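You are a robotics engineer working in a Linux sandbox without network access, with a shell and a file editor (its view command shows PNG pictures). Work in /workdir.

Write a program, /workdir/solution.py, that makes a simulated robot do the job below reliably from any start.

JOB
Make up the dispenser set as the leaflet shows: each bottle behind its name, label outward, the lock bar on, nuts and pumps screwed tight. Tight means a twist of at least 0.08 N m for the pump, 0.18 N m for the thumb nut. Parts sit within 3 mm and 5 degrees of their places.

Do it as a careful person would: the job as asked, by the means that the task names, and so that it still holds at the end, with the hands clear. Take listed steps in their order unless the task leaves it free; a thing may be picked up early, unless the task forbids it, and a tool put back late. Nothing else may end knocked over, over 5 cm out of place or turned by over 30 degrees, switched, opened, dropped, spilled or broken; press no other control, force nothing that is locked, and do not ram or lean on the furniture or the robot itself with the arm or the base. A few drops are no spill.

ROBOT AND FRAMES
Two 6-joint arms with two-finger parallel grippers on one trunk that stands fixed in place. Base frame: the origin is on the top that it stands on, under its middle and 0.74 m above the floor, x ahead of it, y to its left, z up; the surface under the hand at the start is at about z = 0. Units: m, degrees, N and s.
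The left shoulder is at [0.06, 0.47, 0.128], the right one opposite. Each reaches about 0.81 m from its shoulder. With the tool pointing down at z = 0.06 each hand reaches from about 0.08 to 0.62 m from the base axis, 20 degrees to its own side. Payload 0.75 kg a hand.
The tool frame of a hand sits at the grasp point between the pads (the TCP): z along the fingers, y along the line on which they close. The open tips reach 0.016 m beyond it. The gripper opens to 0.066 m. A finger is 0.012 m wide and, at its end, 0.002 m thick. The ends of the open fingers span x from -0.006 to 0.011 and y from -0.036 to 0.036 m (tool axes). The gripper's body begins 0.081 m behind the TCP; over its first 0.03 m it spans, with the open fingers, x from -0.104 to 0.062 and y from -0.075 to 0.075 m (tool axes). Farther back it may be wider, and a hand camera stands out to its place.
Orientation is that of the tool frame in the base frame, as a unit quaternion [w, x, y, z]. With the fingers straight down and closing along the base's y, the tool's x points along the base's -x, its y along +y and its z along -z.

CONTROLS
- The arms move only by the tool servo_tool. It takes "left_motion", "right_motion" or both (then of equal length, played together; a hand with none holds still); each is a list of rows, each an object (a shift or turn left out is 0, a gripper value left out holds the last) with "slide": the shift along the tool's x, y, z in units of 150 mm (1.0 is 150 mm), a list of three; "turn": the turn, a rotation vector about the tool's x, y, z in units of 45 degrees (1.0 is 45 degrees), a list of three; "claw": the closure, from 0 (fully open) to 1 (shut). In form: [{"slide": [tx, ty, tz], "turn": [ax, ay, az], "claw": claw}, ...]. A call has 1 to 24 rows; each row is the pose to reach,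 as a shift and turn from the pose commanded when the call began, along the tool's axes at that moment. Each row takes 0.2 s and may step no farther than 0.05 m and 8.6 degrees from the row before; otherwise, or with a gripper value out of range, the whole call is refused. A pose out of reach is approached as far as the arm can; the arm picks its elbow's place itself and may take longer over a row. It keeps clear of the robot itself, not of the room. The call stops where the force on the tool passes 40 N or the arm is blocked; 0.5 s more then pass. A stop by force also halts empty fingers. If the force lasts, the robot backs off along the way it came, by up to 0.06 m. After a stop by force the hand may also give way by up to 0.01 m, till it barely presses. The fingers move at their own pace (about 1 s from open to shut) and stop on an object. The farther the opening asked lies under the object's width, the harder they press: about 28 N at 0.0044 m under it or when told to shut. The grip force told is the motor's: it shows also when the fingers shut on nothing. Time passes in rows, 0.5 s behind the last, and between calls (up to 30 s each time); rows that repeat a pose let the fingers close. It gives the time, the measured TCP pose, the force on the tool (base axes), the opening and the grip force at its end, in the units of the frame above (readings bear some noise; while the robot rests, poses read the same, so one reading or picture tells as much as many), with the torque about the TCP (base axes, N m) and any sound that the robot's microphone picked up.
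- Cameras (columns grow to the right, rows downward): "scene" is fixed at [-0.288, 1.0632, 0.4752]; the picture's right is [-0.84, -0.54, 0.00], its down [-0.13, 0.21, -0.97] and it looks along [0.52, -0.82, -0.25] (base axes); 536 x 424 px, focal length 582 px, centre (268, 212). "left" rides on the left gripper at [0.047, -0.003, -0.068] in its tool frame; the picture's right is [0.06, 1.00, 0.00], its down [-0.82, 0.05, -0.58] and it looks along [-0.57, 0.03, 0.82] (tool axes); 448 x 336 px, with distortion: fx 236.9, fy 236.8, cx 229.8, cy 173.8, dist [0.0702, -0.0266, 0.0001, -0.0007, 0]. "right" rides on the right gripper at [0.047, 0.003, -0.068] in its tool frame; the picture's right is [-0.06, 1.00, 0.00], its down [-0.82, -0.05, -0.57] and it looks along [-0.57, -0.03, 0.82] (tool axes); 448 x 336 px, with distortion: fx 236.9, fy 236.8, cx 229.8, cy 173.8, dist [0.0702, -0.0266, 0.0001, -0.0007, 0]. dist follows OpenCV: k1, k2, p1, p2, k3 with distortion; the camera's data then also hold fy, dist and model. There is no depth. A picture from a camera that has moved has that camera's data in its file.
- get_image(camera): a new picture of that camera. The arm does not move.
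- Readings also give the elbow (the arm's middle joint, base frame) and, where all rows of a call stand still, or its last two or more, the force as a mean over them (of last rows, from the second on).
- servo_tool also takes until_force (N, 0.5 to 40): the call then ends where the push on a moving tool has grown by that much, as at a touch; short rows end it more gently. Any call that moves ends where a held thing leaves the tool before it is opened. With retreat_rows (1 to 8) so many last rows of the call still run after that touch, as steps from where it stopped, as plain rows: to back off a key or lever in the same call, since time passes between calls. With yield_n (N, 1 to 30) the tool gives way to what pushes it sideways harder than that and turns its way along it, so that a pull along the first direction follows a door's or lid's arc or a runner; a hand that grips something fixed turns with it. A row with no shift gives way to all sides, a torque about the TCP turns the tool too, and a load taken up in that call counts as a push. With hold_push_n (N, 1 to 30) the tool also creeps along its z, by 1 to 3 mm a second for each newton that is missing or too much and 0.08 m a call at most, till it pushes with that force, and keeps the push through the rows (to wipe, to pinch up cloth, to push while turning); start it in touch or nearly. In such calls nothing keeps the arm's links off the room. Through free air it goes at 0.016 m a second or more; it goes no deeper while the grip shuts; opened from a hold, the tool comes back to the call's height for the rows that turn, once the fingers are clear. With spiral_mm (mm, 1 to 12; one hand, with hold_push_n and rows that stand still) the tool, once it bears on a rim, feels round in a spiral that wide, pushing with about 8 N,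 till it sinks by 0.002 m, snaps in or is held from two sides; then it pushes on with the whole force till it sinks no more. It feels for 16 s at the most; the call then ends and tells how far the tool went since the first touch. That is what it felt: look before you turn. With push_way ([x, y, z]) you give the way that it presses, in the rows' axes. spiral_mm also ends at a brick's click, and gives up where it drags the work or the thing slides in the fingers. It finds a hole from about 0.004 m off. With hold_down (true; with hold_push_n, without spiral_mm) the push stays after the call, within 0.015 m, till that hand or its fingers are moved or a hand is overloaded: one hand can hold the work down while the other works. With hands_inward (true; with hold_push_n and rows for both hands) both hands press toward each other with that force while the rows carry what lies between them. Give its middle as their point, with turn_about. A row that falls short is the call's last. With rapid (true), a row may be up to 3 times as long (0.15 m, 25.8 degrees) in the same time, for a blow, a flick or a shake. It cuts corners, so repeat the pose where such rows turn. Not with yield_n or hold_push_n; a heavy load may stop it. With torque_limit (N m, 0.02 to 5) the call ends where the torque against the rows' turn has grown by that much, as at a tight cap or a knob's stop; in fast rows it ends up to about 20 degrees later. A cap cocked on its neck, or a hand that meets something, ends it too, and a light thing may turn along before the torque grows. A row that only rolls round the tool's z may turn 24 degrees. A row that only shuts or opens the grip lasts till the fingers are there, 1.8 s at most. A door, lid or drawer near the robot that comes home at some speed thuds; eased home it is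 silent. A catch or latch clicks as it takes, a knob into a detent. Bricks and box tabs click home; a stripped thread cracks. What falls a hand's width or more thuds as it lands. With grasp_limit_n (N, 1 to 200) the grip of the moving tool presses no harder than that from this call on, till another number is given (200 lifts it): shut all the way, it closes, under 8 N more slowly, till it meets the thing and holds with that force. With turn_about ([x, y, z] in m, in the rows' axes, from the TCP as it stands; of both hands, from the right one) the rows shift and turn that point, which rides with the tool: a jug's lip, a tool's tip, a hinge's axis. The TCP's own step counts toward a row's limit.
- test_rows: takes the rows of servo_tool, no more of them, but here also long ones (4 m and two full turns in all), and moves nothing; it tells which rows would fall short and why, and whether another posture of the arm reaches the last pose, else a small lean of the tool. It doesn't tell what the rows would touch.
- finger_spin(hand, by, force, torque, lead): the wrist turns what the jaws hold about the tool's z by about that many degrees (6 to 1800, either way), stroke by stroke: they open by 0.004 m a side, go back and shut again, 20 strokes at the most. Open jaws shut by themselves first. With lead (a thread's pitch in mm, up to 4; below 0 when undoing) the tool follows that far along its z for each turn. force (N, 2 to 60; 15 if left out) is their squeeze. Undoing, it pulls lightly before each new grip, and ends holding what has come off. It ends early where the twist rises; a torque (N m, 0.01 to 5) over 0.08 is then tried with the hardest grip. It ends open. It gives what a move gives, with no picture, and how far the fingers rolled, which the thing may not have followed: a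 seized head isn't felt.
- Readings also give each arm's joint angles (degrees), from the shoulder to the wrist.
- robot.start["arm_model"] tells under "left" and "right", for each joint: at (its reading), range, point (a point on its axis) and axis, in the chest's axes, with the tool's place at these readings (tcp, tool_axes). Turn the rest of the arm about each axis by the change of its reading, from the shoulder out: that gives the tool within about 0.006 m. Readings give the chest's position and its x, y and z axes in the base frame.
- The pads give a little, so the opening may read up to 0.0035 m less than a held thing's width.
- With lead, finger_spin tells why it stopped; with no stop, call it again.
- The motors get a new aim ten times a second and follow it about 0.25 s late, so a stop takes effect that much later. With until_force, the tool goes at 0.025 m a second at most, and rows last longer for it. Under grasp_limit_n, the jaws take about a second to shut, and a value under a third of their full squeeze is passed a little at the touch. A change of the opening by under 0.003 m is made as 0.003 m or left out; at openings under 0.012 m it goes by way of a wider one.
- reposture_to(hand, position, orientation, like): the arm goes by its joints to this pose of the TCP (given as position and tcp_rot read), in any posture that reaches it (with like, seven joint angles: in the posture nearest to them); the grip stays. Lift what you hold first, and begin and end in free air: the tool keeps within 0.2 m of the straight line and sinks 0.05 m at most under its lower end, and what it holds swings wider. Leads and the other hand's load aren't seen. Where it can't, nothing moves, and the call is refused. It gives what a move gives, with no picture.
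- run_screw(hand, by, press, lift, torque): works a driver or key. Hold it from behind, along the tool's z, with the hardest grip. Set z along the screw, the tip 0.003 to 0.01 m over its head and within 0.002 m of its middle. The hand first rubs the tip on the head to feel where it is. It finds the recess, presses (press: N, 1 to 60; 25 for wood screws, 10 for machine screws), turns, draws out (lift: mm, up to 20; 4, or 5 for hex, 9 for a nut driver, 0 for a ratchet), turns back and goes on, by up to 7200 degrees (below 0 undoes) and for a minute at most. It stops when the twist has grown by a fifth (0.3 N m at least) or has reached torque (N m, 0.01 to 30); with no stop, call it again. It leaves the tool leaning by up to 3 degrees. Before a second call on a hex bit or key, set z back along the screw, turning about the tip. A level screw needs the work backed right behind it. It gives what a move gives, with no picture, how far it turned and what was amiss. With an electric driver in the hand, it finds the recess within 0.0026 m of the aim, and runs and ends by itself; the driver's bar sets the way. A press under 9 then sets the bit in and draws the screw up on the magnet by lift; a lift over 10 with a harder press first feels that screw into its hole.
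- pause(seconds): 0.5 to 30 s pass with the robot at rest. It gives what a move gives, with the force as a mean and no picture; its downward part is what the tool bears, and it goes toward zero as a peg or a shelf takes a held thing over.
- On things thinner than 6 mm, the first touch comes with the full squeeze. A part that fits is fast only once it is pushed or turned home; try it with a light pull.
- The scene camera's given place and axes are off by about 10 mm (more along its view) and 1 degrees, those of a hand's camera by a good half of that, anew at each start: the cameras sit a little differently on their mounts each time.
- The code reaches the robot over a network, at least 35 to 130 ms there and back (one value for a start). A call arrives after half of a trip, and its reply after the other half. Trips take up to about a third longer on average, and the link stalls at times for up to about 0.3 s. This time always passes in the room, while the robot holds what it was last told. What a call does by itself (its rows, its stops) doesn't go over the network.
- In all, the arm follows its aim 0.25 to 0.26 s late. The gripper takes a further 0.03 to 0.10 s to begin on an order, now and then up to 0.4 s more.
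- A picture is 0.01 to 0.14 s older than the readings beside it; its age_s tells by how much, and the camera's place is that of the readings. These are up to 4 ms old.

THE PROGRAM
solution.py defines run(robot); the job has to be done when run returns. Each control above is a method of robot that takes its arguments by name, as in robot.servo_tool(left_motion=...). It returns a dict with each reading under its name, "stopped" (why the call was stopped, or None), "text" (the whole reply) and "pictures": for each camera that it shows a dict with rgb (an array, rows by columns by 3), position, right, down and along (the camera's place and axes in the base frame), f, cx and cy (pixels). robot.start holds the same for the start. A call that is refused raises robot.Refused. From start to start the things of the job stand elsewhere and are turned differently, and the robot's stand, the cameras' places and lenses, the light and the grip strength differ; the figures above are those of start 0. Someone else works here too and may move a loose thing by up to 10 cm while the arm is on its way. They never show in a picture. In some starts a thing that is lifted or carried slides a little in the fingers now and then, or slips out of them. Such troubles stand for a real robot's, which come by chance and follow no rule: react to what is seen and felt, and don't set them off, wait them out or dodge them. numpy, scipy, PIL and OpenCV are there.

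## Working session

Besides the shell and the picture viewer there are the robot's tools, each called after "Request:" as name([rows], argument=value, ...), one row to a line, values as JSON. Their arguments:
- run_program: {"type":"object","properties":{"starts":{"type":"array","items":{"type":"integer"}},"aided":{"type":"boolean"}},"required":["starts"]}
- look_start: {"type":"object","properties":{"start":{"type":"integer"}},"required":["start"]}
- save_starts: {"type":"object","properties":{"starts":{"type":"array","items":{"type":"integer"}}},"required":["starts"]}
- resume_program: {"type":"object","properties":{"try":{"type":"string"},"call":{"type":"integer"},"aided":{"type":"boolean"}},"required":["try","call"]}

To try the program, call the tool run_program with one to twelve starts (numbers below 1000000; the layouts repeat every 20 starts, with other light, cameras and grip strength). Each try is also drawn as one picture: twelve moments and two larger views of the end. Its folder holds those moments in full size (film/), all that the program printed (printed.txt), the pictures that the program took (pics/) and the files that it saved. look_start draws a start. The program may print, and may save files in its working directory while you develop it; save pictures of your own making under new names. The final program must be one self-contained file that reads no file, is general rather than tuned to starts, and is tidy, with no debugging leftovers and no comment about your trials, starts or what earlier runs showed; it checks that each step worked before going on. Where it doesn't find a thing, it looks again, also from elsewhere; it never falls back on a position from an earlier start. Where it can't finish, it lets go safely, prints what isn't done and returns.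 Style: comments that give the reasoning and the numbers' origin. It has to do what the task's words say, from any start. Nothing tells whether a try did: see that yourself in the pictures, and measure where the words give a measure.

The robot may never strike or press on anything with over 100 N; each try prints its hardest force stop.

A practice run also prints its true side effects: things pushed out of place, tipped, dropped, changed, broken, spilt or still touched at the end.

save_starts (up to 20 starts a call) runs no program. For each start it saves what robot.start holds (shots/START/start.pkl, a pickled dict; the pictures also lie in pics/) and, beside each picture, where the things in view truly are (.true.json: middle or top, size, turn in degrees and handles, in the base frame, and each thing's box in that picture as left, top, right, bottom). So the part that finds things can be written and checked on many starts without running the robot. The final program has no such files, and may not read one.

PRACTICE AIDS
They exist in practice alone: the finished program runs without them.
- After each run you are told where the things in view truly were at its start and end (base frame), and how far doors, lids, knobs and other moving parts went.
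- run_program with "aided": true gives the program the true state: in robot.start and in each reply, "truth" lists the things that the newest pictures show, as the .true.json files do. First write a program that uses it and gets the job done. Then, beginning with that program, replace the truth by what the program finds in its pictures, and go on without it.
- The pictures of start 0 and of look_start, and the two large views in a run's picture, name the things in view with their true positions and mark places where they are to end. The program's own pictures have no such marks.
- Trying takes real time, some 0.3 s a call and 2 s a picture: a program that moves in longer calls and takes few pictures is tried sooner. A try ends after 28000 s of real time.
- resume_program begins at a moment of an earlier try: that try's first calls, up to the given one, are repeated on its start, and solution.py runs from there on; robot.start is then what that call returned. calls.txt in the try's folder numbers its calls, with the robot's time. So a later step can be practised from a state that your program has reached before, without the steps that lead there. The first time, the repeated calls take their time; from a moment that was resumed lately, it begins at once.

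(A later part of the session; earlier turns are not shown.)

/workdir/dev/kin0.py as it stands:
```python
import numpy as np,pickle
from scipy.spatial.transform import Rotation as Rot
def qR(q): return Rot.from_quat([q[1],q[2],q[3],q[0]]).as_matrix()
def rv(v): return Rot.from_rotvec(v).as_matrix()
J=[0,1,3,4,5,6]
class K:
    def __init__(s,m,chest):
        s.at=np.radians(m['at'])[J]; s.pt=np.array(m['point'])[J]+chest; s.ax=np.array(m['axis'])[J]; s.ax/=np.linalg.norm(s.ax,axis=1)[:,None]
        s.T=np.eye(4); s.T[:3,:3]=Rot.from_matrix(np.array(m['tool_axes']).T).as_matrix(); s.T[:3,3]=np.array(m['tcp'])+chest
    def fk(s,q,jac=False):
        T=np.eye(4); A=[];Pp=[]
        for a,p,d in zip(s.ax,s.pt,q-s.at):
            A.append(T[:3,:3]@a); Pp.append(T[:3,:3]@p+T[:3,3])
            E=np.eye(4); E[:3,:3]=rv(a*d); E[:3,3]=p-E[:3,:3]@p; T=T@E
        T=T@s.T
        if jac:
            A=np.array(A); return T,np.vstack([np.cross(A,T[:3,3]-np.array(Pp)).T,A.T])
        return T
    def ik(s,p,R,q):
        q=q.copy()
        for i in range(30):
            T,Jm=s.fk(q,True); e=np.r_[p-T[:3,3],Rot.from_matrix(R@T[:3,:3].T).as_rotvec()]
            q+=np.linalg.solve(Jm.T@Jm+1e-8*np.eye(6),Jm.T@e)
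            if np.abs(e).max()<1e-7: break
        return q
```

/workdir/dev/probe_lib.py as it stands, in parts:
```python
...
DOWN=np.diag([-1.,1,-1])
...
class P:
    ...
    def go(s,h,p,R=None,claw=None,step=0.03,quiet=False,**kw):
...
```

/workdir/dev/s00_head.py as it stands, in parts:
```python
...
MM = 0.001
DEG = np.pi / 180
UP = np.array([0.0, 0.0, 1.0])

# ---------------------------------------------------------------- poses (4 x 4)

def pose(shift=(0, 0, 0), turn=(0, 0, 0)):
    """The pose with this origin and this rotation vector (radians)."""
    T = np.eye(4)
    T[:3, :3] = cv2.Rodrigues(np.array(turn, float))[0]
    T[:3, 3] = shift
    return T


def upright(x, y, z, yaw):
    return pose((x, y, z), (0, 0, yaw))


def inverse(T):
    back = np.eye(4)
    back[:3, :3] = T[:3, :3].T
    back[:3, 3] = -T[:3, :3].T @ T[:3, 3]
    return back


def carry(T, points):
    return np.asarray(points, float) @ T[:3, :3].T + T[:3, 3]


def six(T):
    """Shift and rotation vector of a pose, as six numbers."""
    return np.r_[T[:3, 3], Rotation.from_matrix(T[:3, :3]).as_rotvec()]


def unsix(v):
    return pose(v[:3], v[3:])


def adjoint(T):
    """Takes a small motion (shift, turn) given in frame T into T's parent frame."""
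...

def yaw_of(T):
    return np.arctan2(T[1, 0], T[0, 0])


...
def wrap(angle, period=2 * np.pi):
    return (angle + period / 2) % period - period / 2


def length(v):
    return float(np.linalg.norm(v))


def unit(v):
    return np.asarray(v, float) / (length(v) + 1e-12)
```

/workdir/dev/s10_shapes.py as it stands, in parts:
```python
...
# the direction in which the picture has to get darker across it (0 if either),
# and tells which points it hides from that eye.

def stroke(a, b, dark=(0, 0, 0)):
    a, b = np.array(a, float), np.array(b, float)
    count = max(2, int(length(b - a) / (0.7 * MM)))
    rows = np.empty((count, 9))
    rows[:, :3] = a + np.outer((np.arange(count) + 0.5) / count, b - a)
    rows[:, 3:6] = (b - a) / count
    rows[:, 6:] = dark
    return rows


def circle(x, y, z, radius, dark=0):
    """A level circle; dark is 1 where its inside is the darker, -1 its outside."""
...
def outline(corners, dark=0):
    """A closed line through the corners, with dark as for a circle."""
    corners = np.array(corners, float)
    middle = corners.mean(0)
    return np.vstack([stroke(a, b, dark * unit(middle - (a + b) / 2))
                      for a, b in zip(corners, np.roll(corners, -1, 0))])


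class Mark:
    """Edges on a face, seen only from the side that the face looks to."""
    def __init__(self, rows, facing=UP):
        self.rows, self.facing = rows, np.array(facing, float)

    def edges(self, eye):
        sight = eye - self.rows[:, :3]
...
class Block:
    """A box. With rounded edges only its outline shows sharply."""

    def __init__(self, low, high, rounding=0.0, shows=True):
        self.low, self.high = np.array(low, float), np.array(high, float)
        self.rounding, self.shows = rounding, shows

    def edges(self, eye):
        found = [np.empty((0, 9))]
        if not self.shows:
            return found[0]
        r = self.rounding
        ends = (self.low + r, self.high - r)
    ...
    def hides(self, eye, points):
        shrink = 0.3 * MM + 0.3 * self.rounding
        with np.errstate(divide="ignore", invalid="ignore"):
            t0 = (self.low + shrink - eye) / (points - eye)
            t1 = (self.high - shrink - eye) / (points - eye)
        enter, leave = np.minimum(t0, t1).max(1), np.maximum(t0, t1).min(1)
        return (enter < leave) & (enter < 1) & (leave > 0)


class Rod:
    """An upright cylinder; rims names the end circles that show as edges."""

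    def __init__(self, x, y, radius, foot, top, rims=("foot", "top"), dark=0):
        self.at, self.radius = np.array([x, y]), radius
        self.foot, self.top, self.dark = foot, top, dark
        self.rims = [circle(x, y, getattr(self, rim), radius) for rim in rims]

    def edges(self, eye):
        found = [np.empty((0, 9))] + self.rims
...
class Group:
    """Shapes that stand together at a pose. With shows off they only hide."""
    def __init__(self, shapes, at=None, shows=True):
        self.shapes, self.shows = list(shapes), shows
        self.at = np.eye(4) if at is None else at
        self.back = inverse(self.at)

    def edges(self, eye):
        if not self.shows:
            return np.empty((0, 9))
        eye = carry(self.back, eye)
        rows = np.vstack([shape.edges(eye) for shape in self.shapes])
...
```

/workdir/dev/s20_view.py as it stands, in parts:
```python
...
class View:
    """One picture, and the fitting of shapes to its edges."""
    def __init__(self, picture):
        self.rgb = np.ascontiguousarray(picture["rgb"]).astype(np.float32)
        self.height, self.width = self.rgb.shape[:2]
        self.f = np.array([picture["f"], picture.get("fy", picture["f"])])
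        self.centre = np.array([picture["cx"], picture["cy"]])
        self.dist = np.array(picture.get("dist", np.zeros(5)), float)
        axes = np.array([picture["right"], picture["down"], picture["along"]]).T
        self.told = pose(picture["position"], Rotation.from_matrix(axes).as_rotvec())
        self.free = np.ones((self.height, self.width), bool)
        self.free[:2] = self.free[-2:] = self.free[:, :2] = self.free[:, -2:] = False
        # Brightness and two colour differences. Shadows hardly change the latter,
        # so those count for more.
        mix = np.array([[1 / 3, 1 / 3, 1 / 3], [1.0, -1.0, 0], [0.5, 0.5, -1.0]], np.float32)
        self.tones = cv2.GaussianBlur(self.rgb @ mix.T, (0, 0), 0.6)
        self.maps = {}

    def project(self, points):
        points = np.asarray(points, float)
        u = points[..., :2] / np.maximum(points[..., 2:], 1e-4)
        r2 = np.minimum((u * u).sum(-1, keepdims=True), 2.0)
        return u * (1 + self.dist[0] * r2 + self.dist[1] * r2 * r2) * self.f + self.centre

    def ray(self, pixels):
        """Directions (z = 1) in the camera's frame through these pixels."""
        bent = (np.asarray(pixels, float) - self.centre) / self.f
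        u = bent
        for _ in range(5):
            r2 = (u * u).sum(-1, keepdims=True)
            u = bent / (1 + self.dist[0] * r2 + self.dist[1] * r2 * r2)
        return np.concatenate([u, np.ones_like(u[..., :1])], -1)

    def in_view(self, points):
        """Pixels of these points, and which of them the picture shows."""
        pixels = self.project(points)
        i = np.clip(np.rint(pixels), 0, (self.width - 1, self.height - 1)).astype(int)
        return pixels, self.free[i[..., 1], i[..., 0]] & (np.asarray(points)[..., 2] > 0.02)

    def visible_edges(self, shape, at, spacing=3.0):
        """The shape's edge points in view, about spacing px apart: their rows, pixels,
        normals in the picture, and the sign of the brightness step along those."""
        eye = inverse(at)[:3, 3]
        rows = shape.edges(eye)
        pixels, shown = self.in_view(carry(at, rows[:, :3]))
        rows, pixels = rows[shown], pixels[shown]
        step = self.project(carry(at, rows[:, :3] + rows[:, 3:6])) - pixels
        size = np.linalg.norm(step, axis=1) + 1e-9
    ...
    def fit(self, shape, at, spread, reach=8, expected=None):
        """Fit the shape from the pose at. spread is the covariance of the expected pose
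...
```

View /workdir/tmp/m.png

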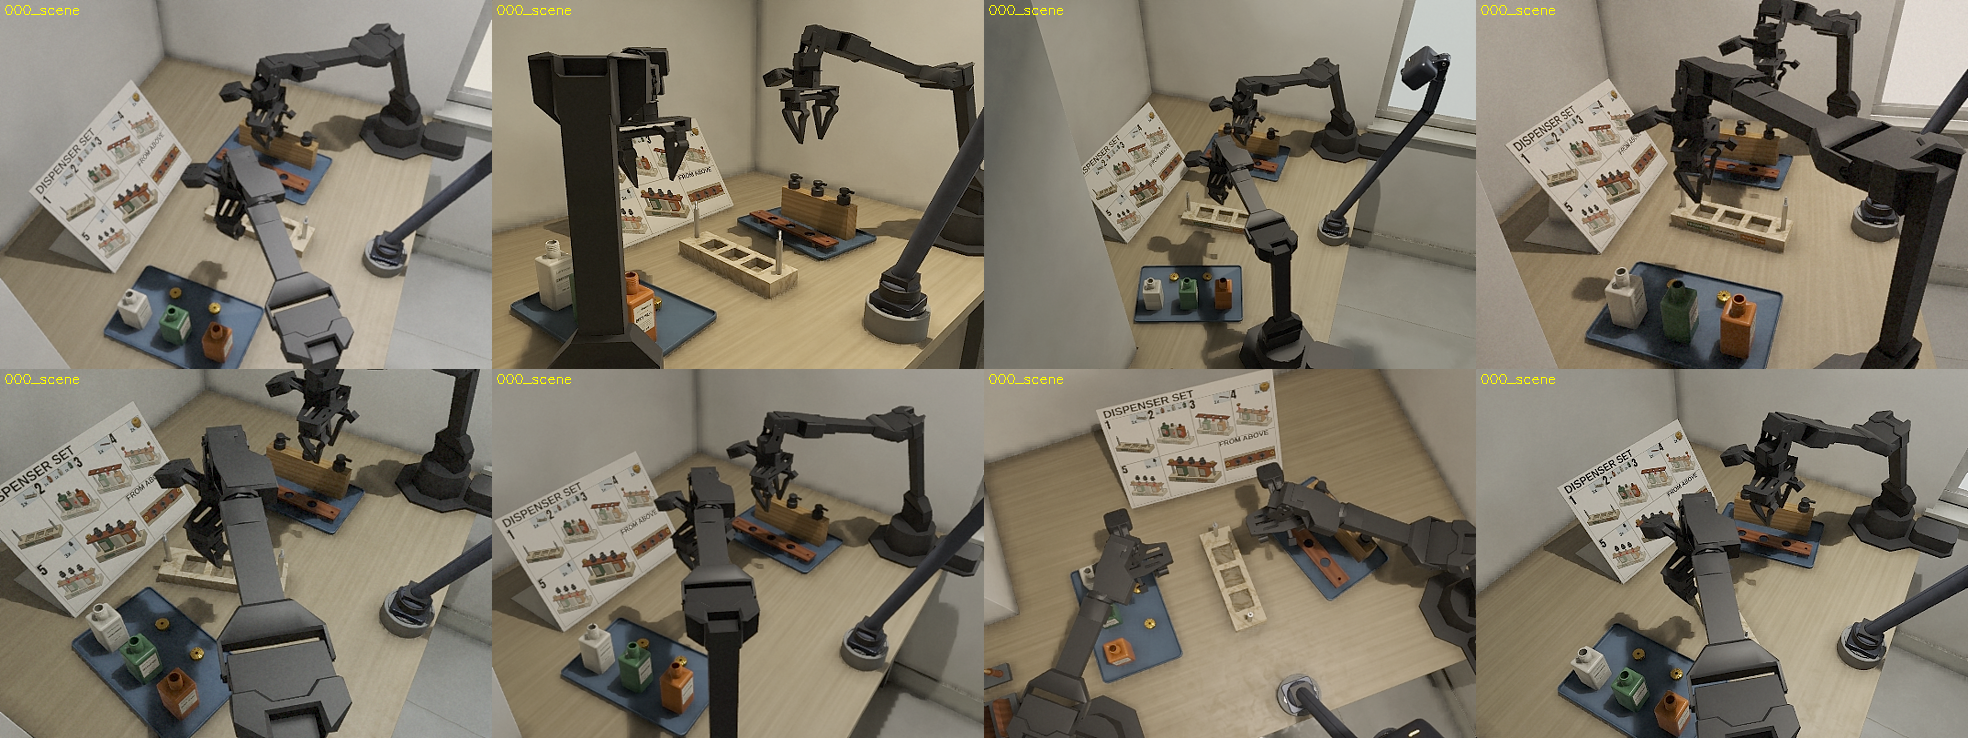

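```bash
cd /workdir && cat > dev/p6.py <<'E'
def run(robot):
    p=P(robot); h='left'
    p.go('right',[0.33,-0.33,0.25],DOWN,quiet=True)
    f=lambda r:(r['time_s'],np.round((np.array(r[h+'_position'])-p.cmd[h][0])*1000,1).tolist(),r[h+'_joint angles'])
    for q in([0.25,0.1,0.2],[0.25,0.05,0.2],[0.25,0.05,0.19],[0.252,0.05,0.19]):
        r=p.go(h,q,DOWN,quiet=True); print('move',f(r))
        for i in range(2):
            pic=robot.get_image(camera=h)['pictures'][h]; print('  pic',np.round(pic['position'],5).tolist(),pic['along'].tolist())
        for i in range(3): print('  ',f(robot.pause(seconds=0.5)))
        print('  still row',f(p.go(h,q,DOWN,quiet=True)))
    for R in(.59,.595,.6,.603,.605):
        d=np.sqrt(R**2-.272**2); q=np.array([.06+d*.5,.47-d*.866,.2]); p0,R0=p.cmd[h]
        t=robot.test_rows(left_motion=[dict(slide=list(R0.T@(q-p0)/.15))]); print(R,t['text'][-300:])
    for R in(.58,.59,.595,.599):
        d=np.sqrt(R**2-.272**2); q=np.array([.06+d*.5,.47-d*.866,.2]); r=p.go(h,q,DOWN,quiet=True); print(R,f(r),r['stopped'],r['text'][r['text'].find('chest axes')+60:])
    p.go(h,[0.25,0.1,0.2],quiet=True)
    t0=p.last['time_s']; r=robot.servo_tool(left_motion=[dict(turn=[0,0,a/45]) for a in np.arange(20,221,20)]); print(f(r),t0,r['stopped'])
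    r=robot.servo_tool(left_motion=[dict(claw=1.0)]); print(r['time_s'],r['left_opening'])
    r=robot.servo_tool(left_motion=[dict(claw=0.0)]); print(r['time_s'],r['left_opening'])
E
cat dev/probe_lib.py dev/kin0.py dev/p6.py > solution.py
```

```text
(no output)
```

Request:
run_program(starts=[9])

```text
start 9: the program ran to its end; ended at 35 s after 42 calls; force stops 0; side effects: none; picture: runs/008_start9/film.png
truly, at the start (base frame, m): dispenser stand middle [0.37, 0.033, 0.064], turned -177.0 degrees; shampoo bottle middle [0.343, 0.361, 0.068], turned -100.0 degrees; conditioner bottle middle [0.441, 0.343, 0.068], turned -100.0 degrees; body wash bottle middle [0.244, 0.379, 0.068], turned -100.0 degrees; lock bar middle [0.375, -0.118, 0.024], turned -6.0 degrees; pump middle [0.275, -0.198, 0.074], turned -96.0 degrees; pump middle [0.347, -0.188, 0.074], turned -63.0 degrees; pump middle [0.444, -0.215, 0.074], turned -96.0 degrees; thumb nut middle [0.377, 0.268, 0.016], turned -10.0 degrees; blue bottle tray middle [0.337, 0.326, 0.007], turned -100.0 degrees; blue pump tray middle [0.371, -0.162, 0.047], turned -96.0 degrees; dispenser leaflet middle [0.689, -0.02, 0.133], turned -88.0 degrees
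truly, at the end (base frame, m): dispenser stand middle [0.37, 0.033, 0.064], turned -177.0 degrees; shampoo bottle middle [0.343, 0.361, 0.068], turned -100.0 degrees; conditioner bottle middle [0.441, 0.343, 0.068], turned -100.0 degrees; body wash bottle middle [0.244, 0.379, 0.068], turned -100.0 degrees; lock bar middle [0.375, -0.118, 0.024], turned -6.0 degrees; pump middle [0.275, -0.198, 0.074], turned -96.0 degrees; pump middle [0.347, -0.188, 0.074], turned -63.0 degrees; pump middle [0.444, -0.215, 0.074], turned -96.0 degrees; thumb nut middle [0.279, 0.286, 0.016], turned -10.0 degrees; thumb nut middle [0.377, 0.268, 0.016], turned -10.0 degrees; blue pump tray middle [0.371, -0.162, 0.047], turned -96.0 degrees; blue bottle tray middle [0.337, 0.326, 0.007], turned -100.0 degrees
move (4.3, [-0.3, 2.3, -1.0], [62.9, 11.1, 0.0, 81.3, -0.3, 88.2, 62.5])
  pic [0.2021, 0.0981, 0.2668] [0.5753, 0.0386, -0.817]
  pic [0.2022, 0.0981, 0.2668] [0.5754, 0.0388, -0.8169]
   (5.6, [-0.1, 1.9, -1.0], [62.9, 11.1, 0.0, 81.2, -0.3, 88.2, 62.6])
   (6.6, [0.0, 1.8, -0.9], [62.9, 11.1, 0.0, 81.2, -0.3, 88.1, 62.6])
   (7.7, [0.0, 1.3, -1.0], [62.9, 11.2, 0.0, 81.2, -0.4, 88.1, 62.6])
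  still row (8.5, [0.0, 1.2, -1.0], [62.9, 11.2, 0.0, 81.1, -0.4, 88.1, 62.6])
move (9.5, [1.1, 5.1, -0.2], [65.5, 20.0, 0.0, 68.2, -0.4, 92.3, 65.1])
  pic [0.2032, 0.051, 0.2679] [0.5774, 0.0382, -0.8156]
  pic [0.2033, 0.0509, 0.2679] [0.5774, 0.0385, -0.8156]
   (10.7, [1.2, 4.4, 0.1], [65.5, 20.1, 0.0, 67.9, -0.4, 92.4, 65.2])
   (11.8, [1.2, 4.2, 0.2], [65.5, 20.1, 0.0, 67.8, -0.4, 92.4, 65.2])
   (12.9, [1.2, 4.1, 0.3], [65.5, 20.1, 0.0, 67.8, -0.4, 92.4, 65.2])
  still row (13.7, [1.2, 4.0, 0.3], [65.5, 20.2, 0.0, 67.8, -0.4, 92.4, 65.2])
move (14.6, [1.9, 2.6, 1.5], [65.5, 20.2, 0.0, 69.4, -0.4, 90.4, 65.3])
  pic [0.2039, 0.0492, 0.2591] [0.5801, 0.0332, -0.8138]
  pic [0.2039, 0.0492, 0.2591] [0.5801, 0.0332, -0.8138]
   (15.9, [1.9, 2.6, 1.3], [65.5, 20.2, 0.0, 69.4, -0.4, 90.4, 65.3])
   (16.9, [1.8, 2.6, 1.2], [65.5, 20.2, 0.0, 69.4, -0.4, 90.4, 65.3])
   (18.0, [1.8, 2.6, 1.0], [65.5, 20.2, 0.0, 69.4, -0.4, 90.4, 65.3])
  still row (18.8, [1.6, 2.6, 1.0], [65.5, 20.2, 0.0, 69.4, -0.4, 90.4, 65.3])
move (19.6, [-0.2, 2.2, -1.4], [65.5, 20.5, 0.0, 69.4, -0.4, 90.5, 65.3])
  pic [0.2039, 0.0486, 0.2563] [0.5775, 0.0386, -0.8155]
  pic [0.2039, 0.0486, 0.2563] [0.5775, 0.0386, -0.8155]
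   (20.8, [-0.1, 2.1, -1.3], [65.5, 20.6, 0.0, 69.4, -0.4, 90.5, 65.3])
   (21.9, [0.0, 2.0, -1.3], [65.5, 20.6, 0.0, 69.3, -0.4, 90.5, 65.3])
   (23.0, [0.0, 1.9, -1.2], [65.5, 20.6, 0.0, 69.3, -0.4, 90.5, 65.3])
  still row (23.8, [0.1, 1.9, -1.2], [65.5, 20.6, 0.0, 69.3, -0.4, 90.5, 65.3])
0.59 every row is in reach
0.595 every row is in reach
0.6 every row is in reach
0.603 every row is in reach
0.605 every row is in reach
0.58 (25.4, [-2.6, 1.1, -1.3], [60.3, 33.9, 0.0, 45.6, -0.4, 101.0, 60.2]) None 0]]
0.59 (26.1, [-2.0, 0.2, -0.9], [60.3, 38.4, 0.0, 37.6, -0.4, 104.4, 60.2]) None 0]]
0.595 (26.9, [-2.2, 0.5, -0.3], [60.3, 40.9, 0.0, 33.0, -0.4, 106.6, 60.2]) None 0]]
0.599 (27.7, [-1.2, -1.2, 0.0], [60.3, 44.5, 0.0, 26.1, -0.4, 109.9, 60.2]) None 0]]
(31.8, [0.1, -1.2, -5.5], [63.1, 11.9, 0.0, 80.9, -0.5, 87.9, -156.3]) 29.1 None
33.4 0.0
35.0 0.066
```

```bash
cd /workdir && df -h . | tail -1 && python3 - <<'E'
import re
p='dev/s00_head.py'; s=open(p).read()
s=s.replace('''def pose(shift''','''def mm(*values):
    return np.array(values, float) * MM


def pose(shift''',1)
s=s.replace('''def yaw_of(T):''','''def spread_of(shift, turn):
    """Covariance of a pose from its deviations in mm and degrees, one or three of each."""
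    return np.diag(np.r_[np.ones(3) * shift * MM, np.ones(3) * turn * DEG] ** 2)


def yaw_of(T):''',1)
s=s.replace('''def length(v):''','''def heading_of(v):
    return np.arctan2(v[1], v[0])


def length(v):''',1)
s=s.replace('''# ---------------------------------------------------------------- poses''','''class Trouble(Exception):
    """A step did not work out; the caller may try it again."""


# ---------------------------------------------------------------- poses''',1)
open(p,'w').write(s)

p='dev/s10_shapes.py'; s=open(p).read()
s=s.replace('''# and tells which points it hides from that eye.''','''# tells which points it hides from that eye, and has a skin of points about 5 mm
# apart, by which the hands keep clear of it.''')
s=s.replace('''        self.rows, self.facing = rows, np.array(facing, float)
''','''        self.rows, self.facing = rows, np.array(facing, float)
        self.skin = np.empty((0, 3))
''')
s=s.replace('''    def __init__(self, low, high, rounding=0.0, shows=True):
        self.low, self.high = np.array(low, float), np.array(high, float)
        self.rounding, self.shows = rounding, shows

    def edges(self, eye):
        found = [np.empty((0, 9))]
        if not self.shows:
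            return found[0]
''','''    def __init__(self, low, high, rounding=0.0, sunk=0.0):
        self.low, self.high = np.array(low, float), np.array(high, float)
        self.rounding = rounding
        self.sunk = sunk        # marks this deep under the top are still in sight
        grid = np.array(list(itertools.product(*map(spaced, self.low, self.high))))
        self.skin = grid[((grid == self.low) | (grid == self.high)).any(1)]

    def edges(self, eye):
        found = [np.empty((0, 9))]
''')
s=s.replace('''t1 = (self.high - shrink - eye)''','''t1 = (self.high - shrink - self.sunk * UP - eye)''')
s=s.replace('''class Rod:''','''class Plate(Block):
    """A box with upright holes, each given as x and radius, along its middle line."""

    def __init__(self, low, high, rounding, holes):
        super().__init__(low, high, rounding)
        self.holes = holes
        self.rims = [circle(x, 0, self.high[2], radius) for x, radius in holes]

    def edges(self, eye):
        return np.vstack([super().edges(eye)] + self.rims)

    def hides(self, eye, points):
        hidden, ray = super().hides(eye, points), points - eye
        with np.errstate(divide="ignore", invalid="ignore"):
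            crossings = [eye + ray * np.minimum((z - eye[2]) / ray[:, 2:], 1)
                         for z in (self.low[2], self.high[2])]
        for x, radius in self.holes:
            off = [np.hypot(at[:, 0] - x, at[:, 1]) for at in crossings]
            hidden &= np.maximum(*off) > radius
        return hidden


class Rod:''')
s=s.replace('''        self.rims = [circle(x, y, getattr(self, rim), radius) for rim in rims]
''','''        self.rims = [circle(x, y, getattr(self, rim), radius) for rim in rims]
        self.skin = np.vstack([circle(x, y, z, radius)[::6, :3] for z in spaced(foot, top)])
''')
s=s.replace('''        self.back = inverse(self.at)
''','''        self.back = inverse(self.at)

    @property
    def skin(self):
        return carry(self.at, np.vstack([shape.skin for shape in self.shapes]))
''')
s=s.replace('''def stroke(a''','''def spaced(low, high, step=5 * MM):
    return np.linspace(low, high, int(np.ceil((high - low) / step)) + 1)


def stroke(a''',1)
open(p,'w').write(s)
E
cat > dev/s30_parts.py <<'E'


# ---------------------------------------------------------------- the parts
# Sizes were measured in close pictures of the parts. Each part's frame has z up
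# its axis and its front (names, label, nozzle) toward -y.

PITCH = 66 * MM             # from pocket to pocket
POST = 122 * MM             # from the stand's middle to each post
DECK = 35 * MM              # top of the stand's base
POCKET_FLOOR = 8 * MM
BAR_SEAT = 108 * MM         # the posts' shoulders
STUD_TIP = 128 * MM
BOTTLE_SHOULDER = 95 * MM
BOTTLE_TOP = 123 * MM
BAR_THICKNESS = 8 * MM
TUBE = 80 * MM              # a pump's dip tube, under its collar
TRAY_FLOOR = 6 * MM
RACK_TOP = 94 * MM

# Colours as ranges of hue (degrees), saturation and brightness; see View.coloured.
COLOURS = {
    "green": ((105, 175), (0.22, 9), (8, 256)),
    "white": ((-181, 181), (0, 0.19), (55, 256)),
    "orange": ((43, 63), (0.75, 9), (12, 256)),
    "brass": ((60, 90), (0.6, 9), (15, 256)),
    "red wood": ((15, 50), (0.25, 1.15), (8, 256)),
    "black": ((-181, 181), (0, 0.45), (0, 75)),
    "blue": ((-165, -105), (0.2, 9), (12, 256)),
}


class Kind:
    """A sort of part. heart holds points inside it, which from every side lie within
    its outline; period is the turn about z after which its shape looks the same."""

    def __init__(self, shapes, heart, period):
        self.shape = Group(shapes)
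        self.skin, self.heart, self.period = self.shape.skin, np.array(heart) * MM, period
        self.middle = self.heart.mean(0)


def stand_kind():
    shapes = [Block(mm(-137, -40, 0), (137 * MM, 40 * MM, DECK), sunk=1.5 * MM)]
    for k in (-1, 0, 1):    # a pocket shows best at the foot of its chamfer
        corners = [(k * PITCH + i * 24.8 * MM, j * 24.8 * MM, DECK - 1.5 * MM)
                   for i, j in ((-1, -1), (1, -1), (1, 1), (-1, 1))]
        shapes.append(Mark(outline(corners, dark=1)))
    for x in (-POST, POST):
        shapes += [Rod(x, 0, 6 * MM, DECK, BAR_SEAT),
                   Rod(x, 0, 2.75 * MM, BAR_SEAT, STUD_TIP, rims=("top",))]
    return Kind(shapes, [(x, 0, 30) for x in (-100, 0, 100)], np.pi)


STAND = stand_kind()
BOTTLE = Kind([Block(mm(-24, -24, 0), (24 * MM, 24 * MM, BOTTLE_SHOULDER), rounding=5 * MM),
               Rod(0, 0, 10.9 * MM, BOTTLE_SHOULDER + 2 * MM, BOTTLE_TOP, rims=("top",)),
               Mark(circle(0, 0, BOTTLE_TOP, 8.2 * MM, dark=1))],
              list(itertools.product((-17, 0, 17), (-17, 0, 17), (8, 35, 60, 88))), np.pi / 2)
BAR = Kind([Plate(mm(-137, -22, 0), (137 * MM, 22 * MM, BAR_THICKNESS), 1.5 * MM,
                  [(k * PITCH, 12.7 * MM) for k in (-1, 0, 1)] + [(-POST, 3.5 * MM), (POST, 3.5 * MM)])],
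           list(itertools.product((-110, -95, -38, -28, 28, 38, 95, 110), (-14, 0, 14), (6,))), np.pi)
NUT = Kind([Rod(0, 0, *mm(13, 8, 19)), Rod(0, 0, *mm(7, 0, 8), rims=("foot",)),
            Mark(circle(0, 0, *mm(19, 3), dark=1))],
           list(itertools.product((-7, 0, 7), (-7, 7), (13, 17))), 0)
PUMP = Kind([Rod(0, 0, *mm(16, 0, 18), dark=1), Rod(0, 0, *mm(6, 18, 29), rims=(), dark=1),
             Rod(0, 0, *mm(11.5, 29, 39.5), dark=1), Block(mm(-3.3, -29, 32), mm(3.3, -11.5, 38.5)),
             Rod(0, 0, 3 * MM, -TUBE, 0, rims=())],
            list(itertools.product((-9, 0, 9), (-9, 0, 9), (4, 14)))
            + list(itertools.product((-6, 6), (-6, 6), (34,))) + [(0, -18, 35), (0, -25, 35)], 2 * np.pi)
E
cat > dev/s40_belief.py <<'E'


# ---------------------------------------------------------------- what is where
# The arms' readings are off by several degrees, so one Kalman filter holds a tree
# of frames (joint zeros, hands, cameras, parts), each with six unknown errors.
# Every fit in a picture ties a part to a camera and corrects them all.

class Belief:
    def __init__(self):
        self.frames, self.cov = [], np.zeros((0, 0))

    def add(self, frame):
        """Make room for a frame's errors, and return their place in the state."""
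        self.frames.append(frame)
        self.cov = np.pad(self.cov, (0, 6))
        return slice(len(self.cov) - 6, len(self.cov))

    def chain(self, frame):
        """A frame's pose in the room, and how it moves (in its axes) with the errors."""
        if frame is None:
            return np.eye(4), np.zeros((6, len(self.cov)))
        T, H = self.chain(frame.parent)
        at, own = frame.local()
        H = adjoint(inverse(at)) @ H
        H[:, frame.span] += own
        return T @ at, H

    def between(self, camera, frame):
        """The frame as the camera should see it: pose, covariance and Jacobian."""
        (A, Ha), (B, Hb) = self.chain(camera), self.chain(frame)
        at = inverse(A) @ B
        H = Hb - adjoint(inverse(at)) @ Ha
        return at, H @ self.cov @ H.T + spread_of(0.02, 0.01), H

    def learn(self, camera, frame, fit):
        _, spread, H = self.between(camera, frame)
        prior = np.linalg.inv(spread)
        gain = self.cov @ H.T @ prior
        for _ in range(3):      # errors of several degrees are not quite linear
            change = gain @ six(inverse(self.between(camera, frame)[0]) @ fit.at)
            for other in self.frames:
                other.correct(change[other.span])
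        # However many edges agree, the shapes are true to only 0.3 mm and 0.15 degrees.
        floor = np.linalg.inv(spread_of(0.3, 0.15))
        info = fit.info - fit.info @ np.linalg.solve(fit.info + floor, fit.info)
        self.cov -= gain @ (spread - np.linalg.inv(prior + info)) @ gain.T
        self.cov = (self.cov + self.cov.T) / 2


class Frame:
    """A pose within a parent frame (None: the room), known but for a small error."""

    def __init__(self, belief, parent=None, at=np.eye(4), spread=0):
        self.belief, self.span = belief, belief.add(self)
        self.put(parent, at, spread)

    def put(self, parent, at, spread):
        self.parent, self.at = parent, at
        self.belief.cov[self.span] = self.belief.cov[:, self.span] = 0
        self.loosen(spread)

    def attach(self, parent, spread):
        """Let it ride with another parent from where it is now."""
        self.put(parent, self.seen_from(parent), spread)

    def loosen(self, spread):
        self.belief.cov[self.span, self.span] += spread

    def fade(self, kept, spread):
        """Keep only this share of what is known about a passing error."""
        self.at = unsix(kept * six(self.at))
        self.belief.cov[self.span] *= kept
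        self.belief.cov[:, self.span] *= kept
        self.loosen((1 - kept ** 2) * spread)

    def local(self):
        return self.at, np.eye(6)

    def correct(self, change):
        self.at = self.at @ unsix(change)

    @property
    def pose(self):
        return self.belief.chain(self)[0]

    def seen_from(self, other):
        return inverse(self.belief.chain(other)[0]) @ self.pose


class Thing(Frame):
    def __init__(self, belief, name, kind, colour):
        super().__init__(belief)
        self.name, self.kind, self.colour = name, kind, colour
        self.known = False

    @property
    def middle(self):
        return carry(self.pose, self.kind.middle)

    def turn(self, angle):
        """Take another side for its front; the thing itself stays as it is."""
        half = upright(0, 0, 0, angle)
        self.at = self.at @ half
        back = adjoint(inverse(half))
        self.belief.cov[self.span] = back @ self.belief.cov[self.span]
        self.belief.cov[:, self.span] = self.belief.cov[:, self.span] @ back.T
E
cat > dev/s50_arm.py <<'E'


# ---------------------------------------------------------------- arms

JOINTS = [0, 1, 3, 4, 5, 6]     # the third of the seven listed joints is fixed
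GAPE = 66 * MM
DOWN = pose(turn=(0, np.pi, 0))
# Upper arm and forearm span 0.604 m when straight; the arm still tracks well at 0.599.
STRETCH = 0.598
# A wall stands 0.08 m beyond the right shoulder, and the elbow is 0.07 m wide.
ELBOW_LIMIT = -0.497
# A joint rests this far behind its aim, whichever way it came. The figures are 0.7 of
# the measured play, since too much allowance would make a correction overshoot.
PLAY = np.array([0.1, 0.38, 0.38, 0.1, 0.1, 0.35]) * DEG
# What joint zeros alone leave unexplained of the hand's true pose.
WANDER = spread_of((1.5, 1.5, 2.0), 0.3)


def hand_pose(position, heading, lean=0.0):
    """Fingers down, the camera looking toward heading, the tips leant that way."""
    return upright(*position, heading) @ pose(turn=(0, -lean, 0)) @ DOWN


def shifted(T, shift):
    return pose(shift) @ T


def raised(T, height):
    """The pose moved straight up to this height, if it is lower."""
    return shifted(T, UP * max(0, height - T[2, 3]))


def fingers(opening):
    """The outline of both fingers in the tool's frame, as the hand's camera sees it."""
    rows = []
    for s in (-1, 1):
        def at(x, y, z):
            return mm(x, 0, z) + (0, s * (opening / 2 + y * MM), 0)
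        rows += [stroke(at(7.35, 0, 16), at(-2.35, 0, 16), (0, s, 0)),
                 stroke(at(7.35, 2, 16), at(13.7, 16.1, -16), (-1, 0, 0)),
                 stroke(at(-2.35, 0, 16), at(-15.2, 3.5, -20), (0, s, 0))]
    return Group([Mark(np.vstack(rows), (0, 0, -1))])


def finger_hulls(opening):
    """Points whose hull takes in a finger, with 1 mm to spare, for each finger."""
    hull = mm((6.2, -0.8, 17), (6.2, 4, 17), (-4.6, -0.8, 17), (-4.6, 4, 17), (14.5, -0.8, -24),
              (14.5, 22, -24), (-19, 3, -24), (-19, 22, -24), (17, -0.8, -38), (17, 50, -30),
              (-35, 3, -60), (-35, 50, -60)) + (0, opening / 2, 0)
    return hull, hull * (1, -1, 1)


def hand_clearance(points, opening):
    """About how near these points (tool frame) come to fingers, body or camera."""
    x, y, z = points[:, 0], np.abs(points[:, 1]) - opening / 2, points[:, 2]
    back = np.clip(16 * MM - z, 0, 60 * MM)     # the fingers thicken behind their tips
    finger = np.max([z - 16 * MM, x - 7.5 * MM - 0.2 * back, -2.5 * MM - 0.35 * back - x,
                     0.09 * back - y, 0.9 * (y - 2 * MM - 0.44 * back)], axis=0)
    body = np.max([z + 81 * MM, x - 62 * MM, -104 * MM - x, np.abs(points[:, 1]) - 75 * MM], axis=0)
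    camera = np.linalg.norm(points - mm(52, 0, -75), axis=1) - 20 * MM
    return np.min([finger, body, camera], initial=1.0)


class Joints(Frame):
    """The tool's frame as the joints place it; its errors are the joints' zeros."""

    def __init__(self, belief, model, chest):
        # Deviations as found by fitting the zeros to pictures of the stand.
        super().__init__(belief, spread=np.diag((np.array([2, 0.7, 0.7, 4, 2, 2.5]) * DEG) ** 2))
        self.zeros = np.zeros(6)
        self.model_angles = np.array(model["at"])[JOINTS] * DEG
        self.limits = np.array(model["range"])[JOINTS] * DEG
        self.points = np.array(model["point"])[JOINTS] + chest
        self.axes = [unit(model["axis"][j]) for j in JOINTS]
        turn = Rotation.from_matrix(np.array(model["tool_axes"]).T).as_rotvec()
        self.model_tool = pose(np.array(model["tcp"]) + chest, turn)
        self.shoulder = self.points[1]
        self.angles = self.model_angles

    def forward(self, angles):
        """The tool's pose, its motion (in its axes) with each joint, and the joints' places."""
        T, axes, points = np.eye(4), np.empty((6, 3)), np.empty((6, 3))
        for j, angle in enumerate(angles - self.model_angles):
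            axes[j], points[j] = T[:3, :3] @ self.axes[j], carry(T, self.points[j])
            step = pose(turn=self.axes[j] * angle)
            step[:3, 3] = self.points[j] - step[:3, :3] @ self.points[j]
            T = T @ step
        T = T @ self.model_tool
        back = T[:3, :3].T
        return T, np.vstack([back @ np.cross(axes, T[:3, 3] - points).T, back @ axes.T]), points

    def backward(self, T, angles):
        """The angles nearest to these that bring the tool to T, or None."""
        for _ in range(25):
            now, J, _ = self.forward(angles)
            error = six(inverse(now) @ T)
            if np.abs(error).max() < 1e-5:
                return angles
            step = np.linalg.solve(J.T @ J + 1e-6 * np.eye(6), J.T @ error)
            angles = angles + step / max(1, np.abs(step).max() / 0.5)
        return None

    def local(self):
        return self.forward(self.angles + self.zeros)[:2]

    def correct(self, change):
        self.zeros = self.zeros + change


class Arm:
    """One arm, moved to true poses: joint zeros, sag and play are allowed for."""

    def __init__(self, robot, side, belief):
        self.robot, self.side, start = robot, side, robot.start
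        self.sign = 1 if side == "left" else -1
        self.joints = Joints(belief, start["arm_model"][side], np.array(start["chest position"]))
        self.hand = Frame(belief, self.joints, spread=WANDER)
        self.take(start)
        self.read_then = self.read()
        self.told_mount = inverse(self.read_then) @ View(start["pictures"][side]).told
        self.camera = Frame(belief, self.hand, self.told_mount, spread_of(4.5, 0.4))
        self.fingers = Frame(belief, self.hand, spread=spread_of(0.5, 0.1))
        self.aim = self.joints.angles       # the angles last commanded
        self.sag = np.zeros(6)              # how far under its aim each joint hangs
        self.held = None

    def take(self, reply):
        """Keep this arm's readings from a reply."""
        w, x, y, z = reply[self.side + "_tcp_rot"]
        T = pose(reply[self.side + "_position"], Rotation.from_quat([x, y, z, w]).as_rotvec())
        self.joints.angles = np.array(reply[self.side + "_joint angles"])[JOINTS] * DEG
        self.refine(T)
        self.opening = reply[self.side + "_opening"]
        self.squeeze = reply[self.side + "_finger_force"]

    def refine(self, T):
        """A read pose is finer than the joint readings, which come in 0.1 degrees."""
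        angles = self.joints.backward(T, self.joints.angles)
        if angles is not None:
            self.joints.angles = angles

    def read(self):
        return self.joints.forward(self.joints.angles)[0]

    @property
    def pose(self):
        return self.hand.pose

    def overreach(self, T):
        """How far the wrist, 0.2 m behind the grasp point, is beyond the arm's stretch."""
        return length(carry(T, (0, 0, -0.2)) - self.joints.shoulder) - STRETCH

    def solve(self, T):
        """The readings at which the hand truly is at T, or None if it cannot get there."""
        if self.overreach(T) > 0:
            return None
        T = T @ inverse(self.hand.at)
        # Start from elbow up, the waist facing the wrist and the roll about right.
        waist = -heading_of(carry(T, (0, 0, -0.2)) - self.joints.shoulder)
        roll = wrap(waist + heading_of(-T[:3, 0]))
        angles = self.joints.backward(T, np.array([waist, 0.3, 1.2, 0, 1.6, roll]))
        if angles is None:
            return None
        angles = wrap(angles - self.joints.zeros)
        low, high = self.joints.limits.T
        if (angles < low + 3 * DEG).any() or (angles > high - 3 * DEG).any():
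            return None
        return angles if self.joints.forward(angles)[2][2, 1] > ELBOW_LIMIT else None

    def eased(self, T, pivot=(0, 0, 0)):
        """T, leant about a point (tool axes) just enough to bring it within reach."""
        pivot = carry(T, pivot)
        axis = unit(np.cross(pivot - self.joints.shoulder, UP))
        for lean in np.arange(0, 31, 0.5) * DEG:
            leant = pose(pivot, axis * lean) @ pose(-pivot) @ T
            if self.overreach(leant) <= 0:
                return leant
        return T

    def call(self, control, **options):
        """Run a control and keep its readings."""
        reply = getattr(self.robot, control)(**options)
        self.take(reply)
        if reply["stopped"] and "now the measured" in reply["stopped"]:
            self.aim = self.joints.angles + self.sag
        return reply

    def play_rows(self, poses, aim, opening=None, **options):
        """Command these read poses, the last of which has the angles aim."""
        start = self.joints.forward(self.aim)[0]
        for first in range(0, len(poses), 24):
            rows, turn = [], np.zeros(3)
            for T in poses[first:first + 24]:
                step = six(inverse(start) @ T)
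                # Past half a turn the rotation vector has to go on, not flip.
                if step[3:] @ turn < 0 and length(turn) > 2:
                    step[3:] *= 1 - 2 * np.pi / length(step[3:])
                turn = step[3:]
                rows.append({"slide": (step[:3] / 0.15).tolist(), "turn": (turn / (45 * DEG)).tolist()})
                if opening is not None:
                    rows[-1]["claw"] = float(np.clip(1 - opening / GAPE, 0, 1))
            self.aim, start = aim, T
            reply = self.call("servo_tool", **{self.side + "_motion": rows}, **options)
            if reply["stopped"]:
                self.aim = self.joints.angles + self.sag
                break
        return reply

    def go(self, *targets, opening=None, pace=None):
        """Move in straight lines through these true poses."""
        pace = pace or (0.022 if self.held else 0.035)      # m a row, of 0.05 allowed
        poses, aim, before = [], self.aim, self.joints.angles
        for T in targets:
            angles = self.solve(T)
            if angles is None:
                note("unreachable", T=T)  #DEV
                raise Trouble(f"the {self.side} hand cannot reach {T[:3, 3].round(3)}")
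            new_aim = angles + self.sag + PLAY * np.clip((angles - before) / (0.1 * DEG), -1, 1)
            # Turning as the joints would takes the wrist the way round that it can go.
            blend = [self.joints.forward(aim + s * (new_aim - aim))[0] for s in np.linspace(0, 1, 7)]
            turn = 6 * max(length(six(inverse(a) @ b)[3:]) for a, b in zip(blend, blend[1:]))
            way = blend[-1][:3, 3] - blend[0][:3, 3]
            count = int(max(length(way) / pace, turn / (8 * DEG))) + 1
            for s in np.arange(1, count + 1) / count:
                poses.append(self.joints.forward(aim + s * (new_aim - aim))[0])
                poses[-1][:3, 3] = blend[0][:3, 3] + s * way
            aim, before = new_aim, angles
        reply = self.play_rows(poses + poses[-1:], aim, opening)    # a still row to come to rest
        note("go", side=self.side, T=targets[-1], at=self.pose, stopped=reply["stopped"])  #DEV
        if reply["stopped"]:
            raise Trouble(f"the {self.side} arm was stopped: {reply['stopped'][:80]}")

    def settle(self, T, within=1.5 * MM, points=((0, 0, 0),), tries=6):
        """Correct in free air till these points (tool axes) are within so much of where T
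        puts them, sideways, and twice that in height. The joints stick and slip by
        0.2 degrees, so this takes a few goes; it tells whether it got there."""
        for attempt in range(tries + 1):
            off = carry(self.pose, points) - carry(T, points)
            if np.linalg.norm(off * (1, 1, 0.5), axis=1).max() < within:
                return True
            if attempt == tries:
                return False
            self.go(T)
            wanted = self.solve(T)
            self.sag += 0.7 * np.clip(wanted - self.joints.angles, -DEG, DEG)

    def set_fingers(self, opening):
        """Open or shut the fingers, and wait for them."""
        self.play_rows([self.joints.forward(self.aim)[0]], self.aim, opening)

    def relax(self):
        """Take the strain off the arm: aim at where it is."""
        aim = self.joints.angles + self.sag
        a, b = self.joints.forward(self.aim)[0], self.joints.forward(aim)[0]
        self.play_rows([a @ unsix(s * six(inverse(a) @ b)) for s in (0.25, 0.5, 0.75, 1)], aim)

    def view(self, picture=None):
        """A picture from the hand's camera, the fingers masked."""
        view = View(picture or self.robot.get_image(camera=self.side)["pictures"][self.side])
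        self.refine(view.told @ inverse(self.told_mount))
        # The wander is alike in poses within about 0.2 m and 140 degrees of each other.
        moved = six(inverse(self.read_then) @ self.read())
        apart = length(moved[:3]) ** 2 / 0.2 ** 2 + length(moved[3:]) ** 2 / 2.5 ** 2
        self.hand.fade(np.exp(-apart / 2 - 0.005), WANDER)
        self.read_then = self.read()
        view.arm, view.pose = self, self.camera.pose
        view.whole = view.free.copy()
        for hull in finger_hulls(self.opening):
            view.cover(carry(inverse(self.camera.at), hull))
        note("view", view=view)  #DEV
        return view
E
python3 - <<'E'
p='/workdir/dev/s20_view.py'; s=open(p).read()
s=s.replace('''        self.maps = {}
''','''        self.maps = {}
        self.hue, self.saturation, self.brightness = self.colours()

    def colours(self):
        """Hue and saturation from the logarithms of red and blue over green, which shade
        leaves alone. The cast is taken out by the wooden top, which is at 0.11, -0.27."""
        soft = cv2.GaussianBlur(self.rgb, (0, 0), 1.2)
        red, blue = (np.log((soft[..., k] + 5) / (soft[..., 1] + 5)) for k in (0, 2))
        brightness = soft.mean(2)
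        top = (np.abs(red - 0.11) < 0.15) & (np.abs(blue + 0.27) < 0.16) & (brightness > 60)
        if top.mean() > 0.08:
            red, blue = red - np.median(red[top]) + 0.11, blue - np.median(blue[top]) - 0.27
        return np.degrees(np.arctan2(-blue, red)), np.hypot(red, blue), brightness

    def coloured(self, colour):
        """Which pixels have one of the COLOURS."""
        values = self.hue, self.saturation, self.brightness
        return np.all([(low <= v) & (v < high) for v, (low, high) in zip(values, COLOURS[colour])], axis=0)

    def share(self, colour, points):
        """Which share of those points that are in view has this colour, and how many are."""
        pixels, shown = self.in_view(points)
        i = np.rint(pixels[shown]).astype(int)
        return self.coloured(colour)[i[:, 1], i[:, 0]].sum() / max(len(i), 1), len(i)

    def cover(self, points):
        """Leave out the part of the picture that the hull of these points takes up."""
        mask = np.zeros(self.free.shape, np.uint8)
        cv2.fillConvexPoly(mask, cv2.convexHull(self.project(points).astype(np.int32)), 1)
        self.free &= cv2.dilate(mask, np.ones((5, 5), np.uint8)) == 0
''',1)
open(p,'w').write(s)
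E
```

```text
/dev/vda        252G  1.7G   80G   2% /
```

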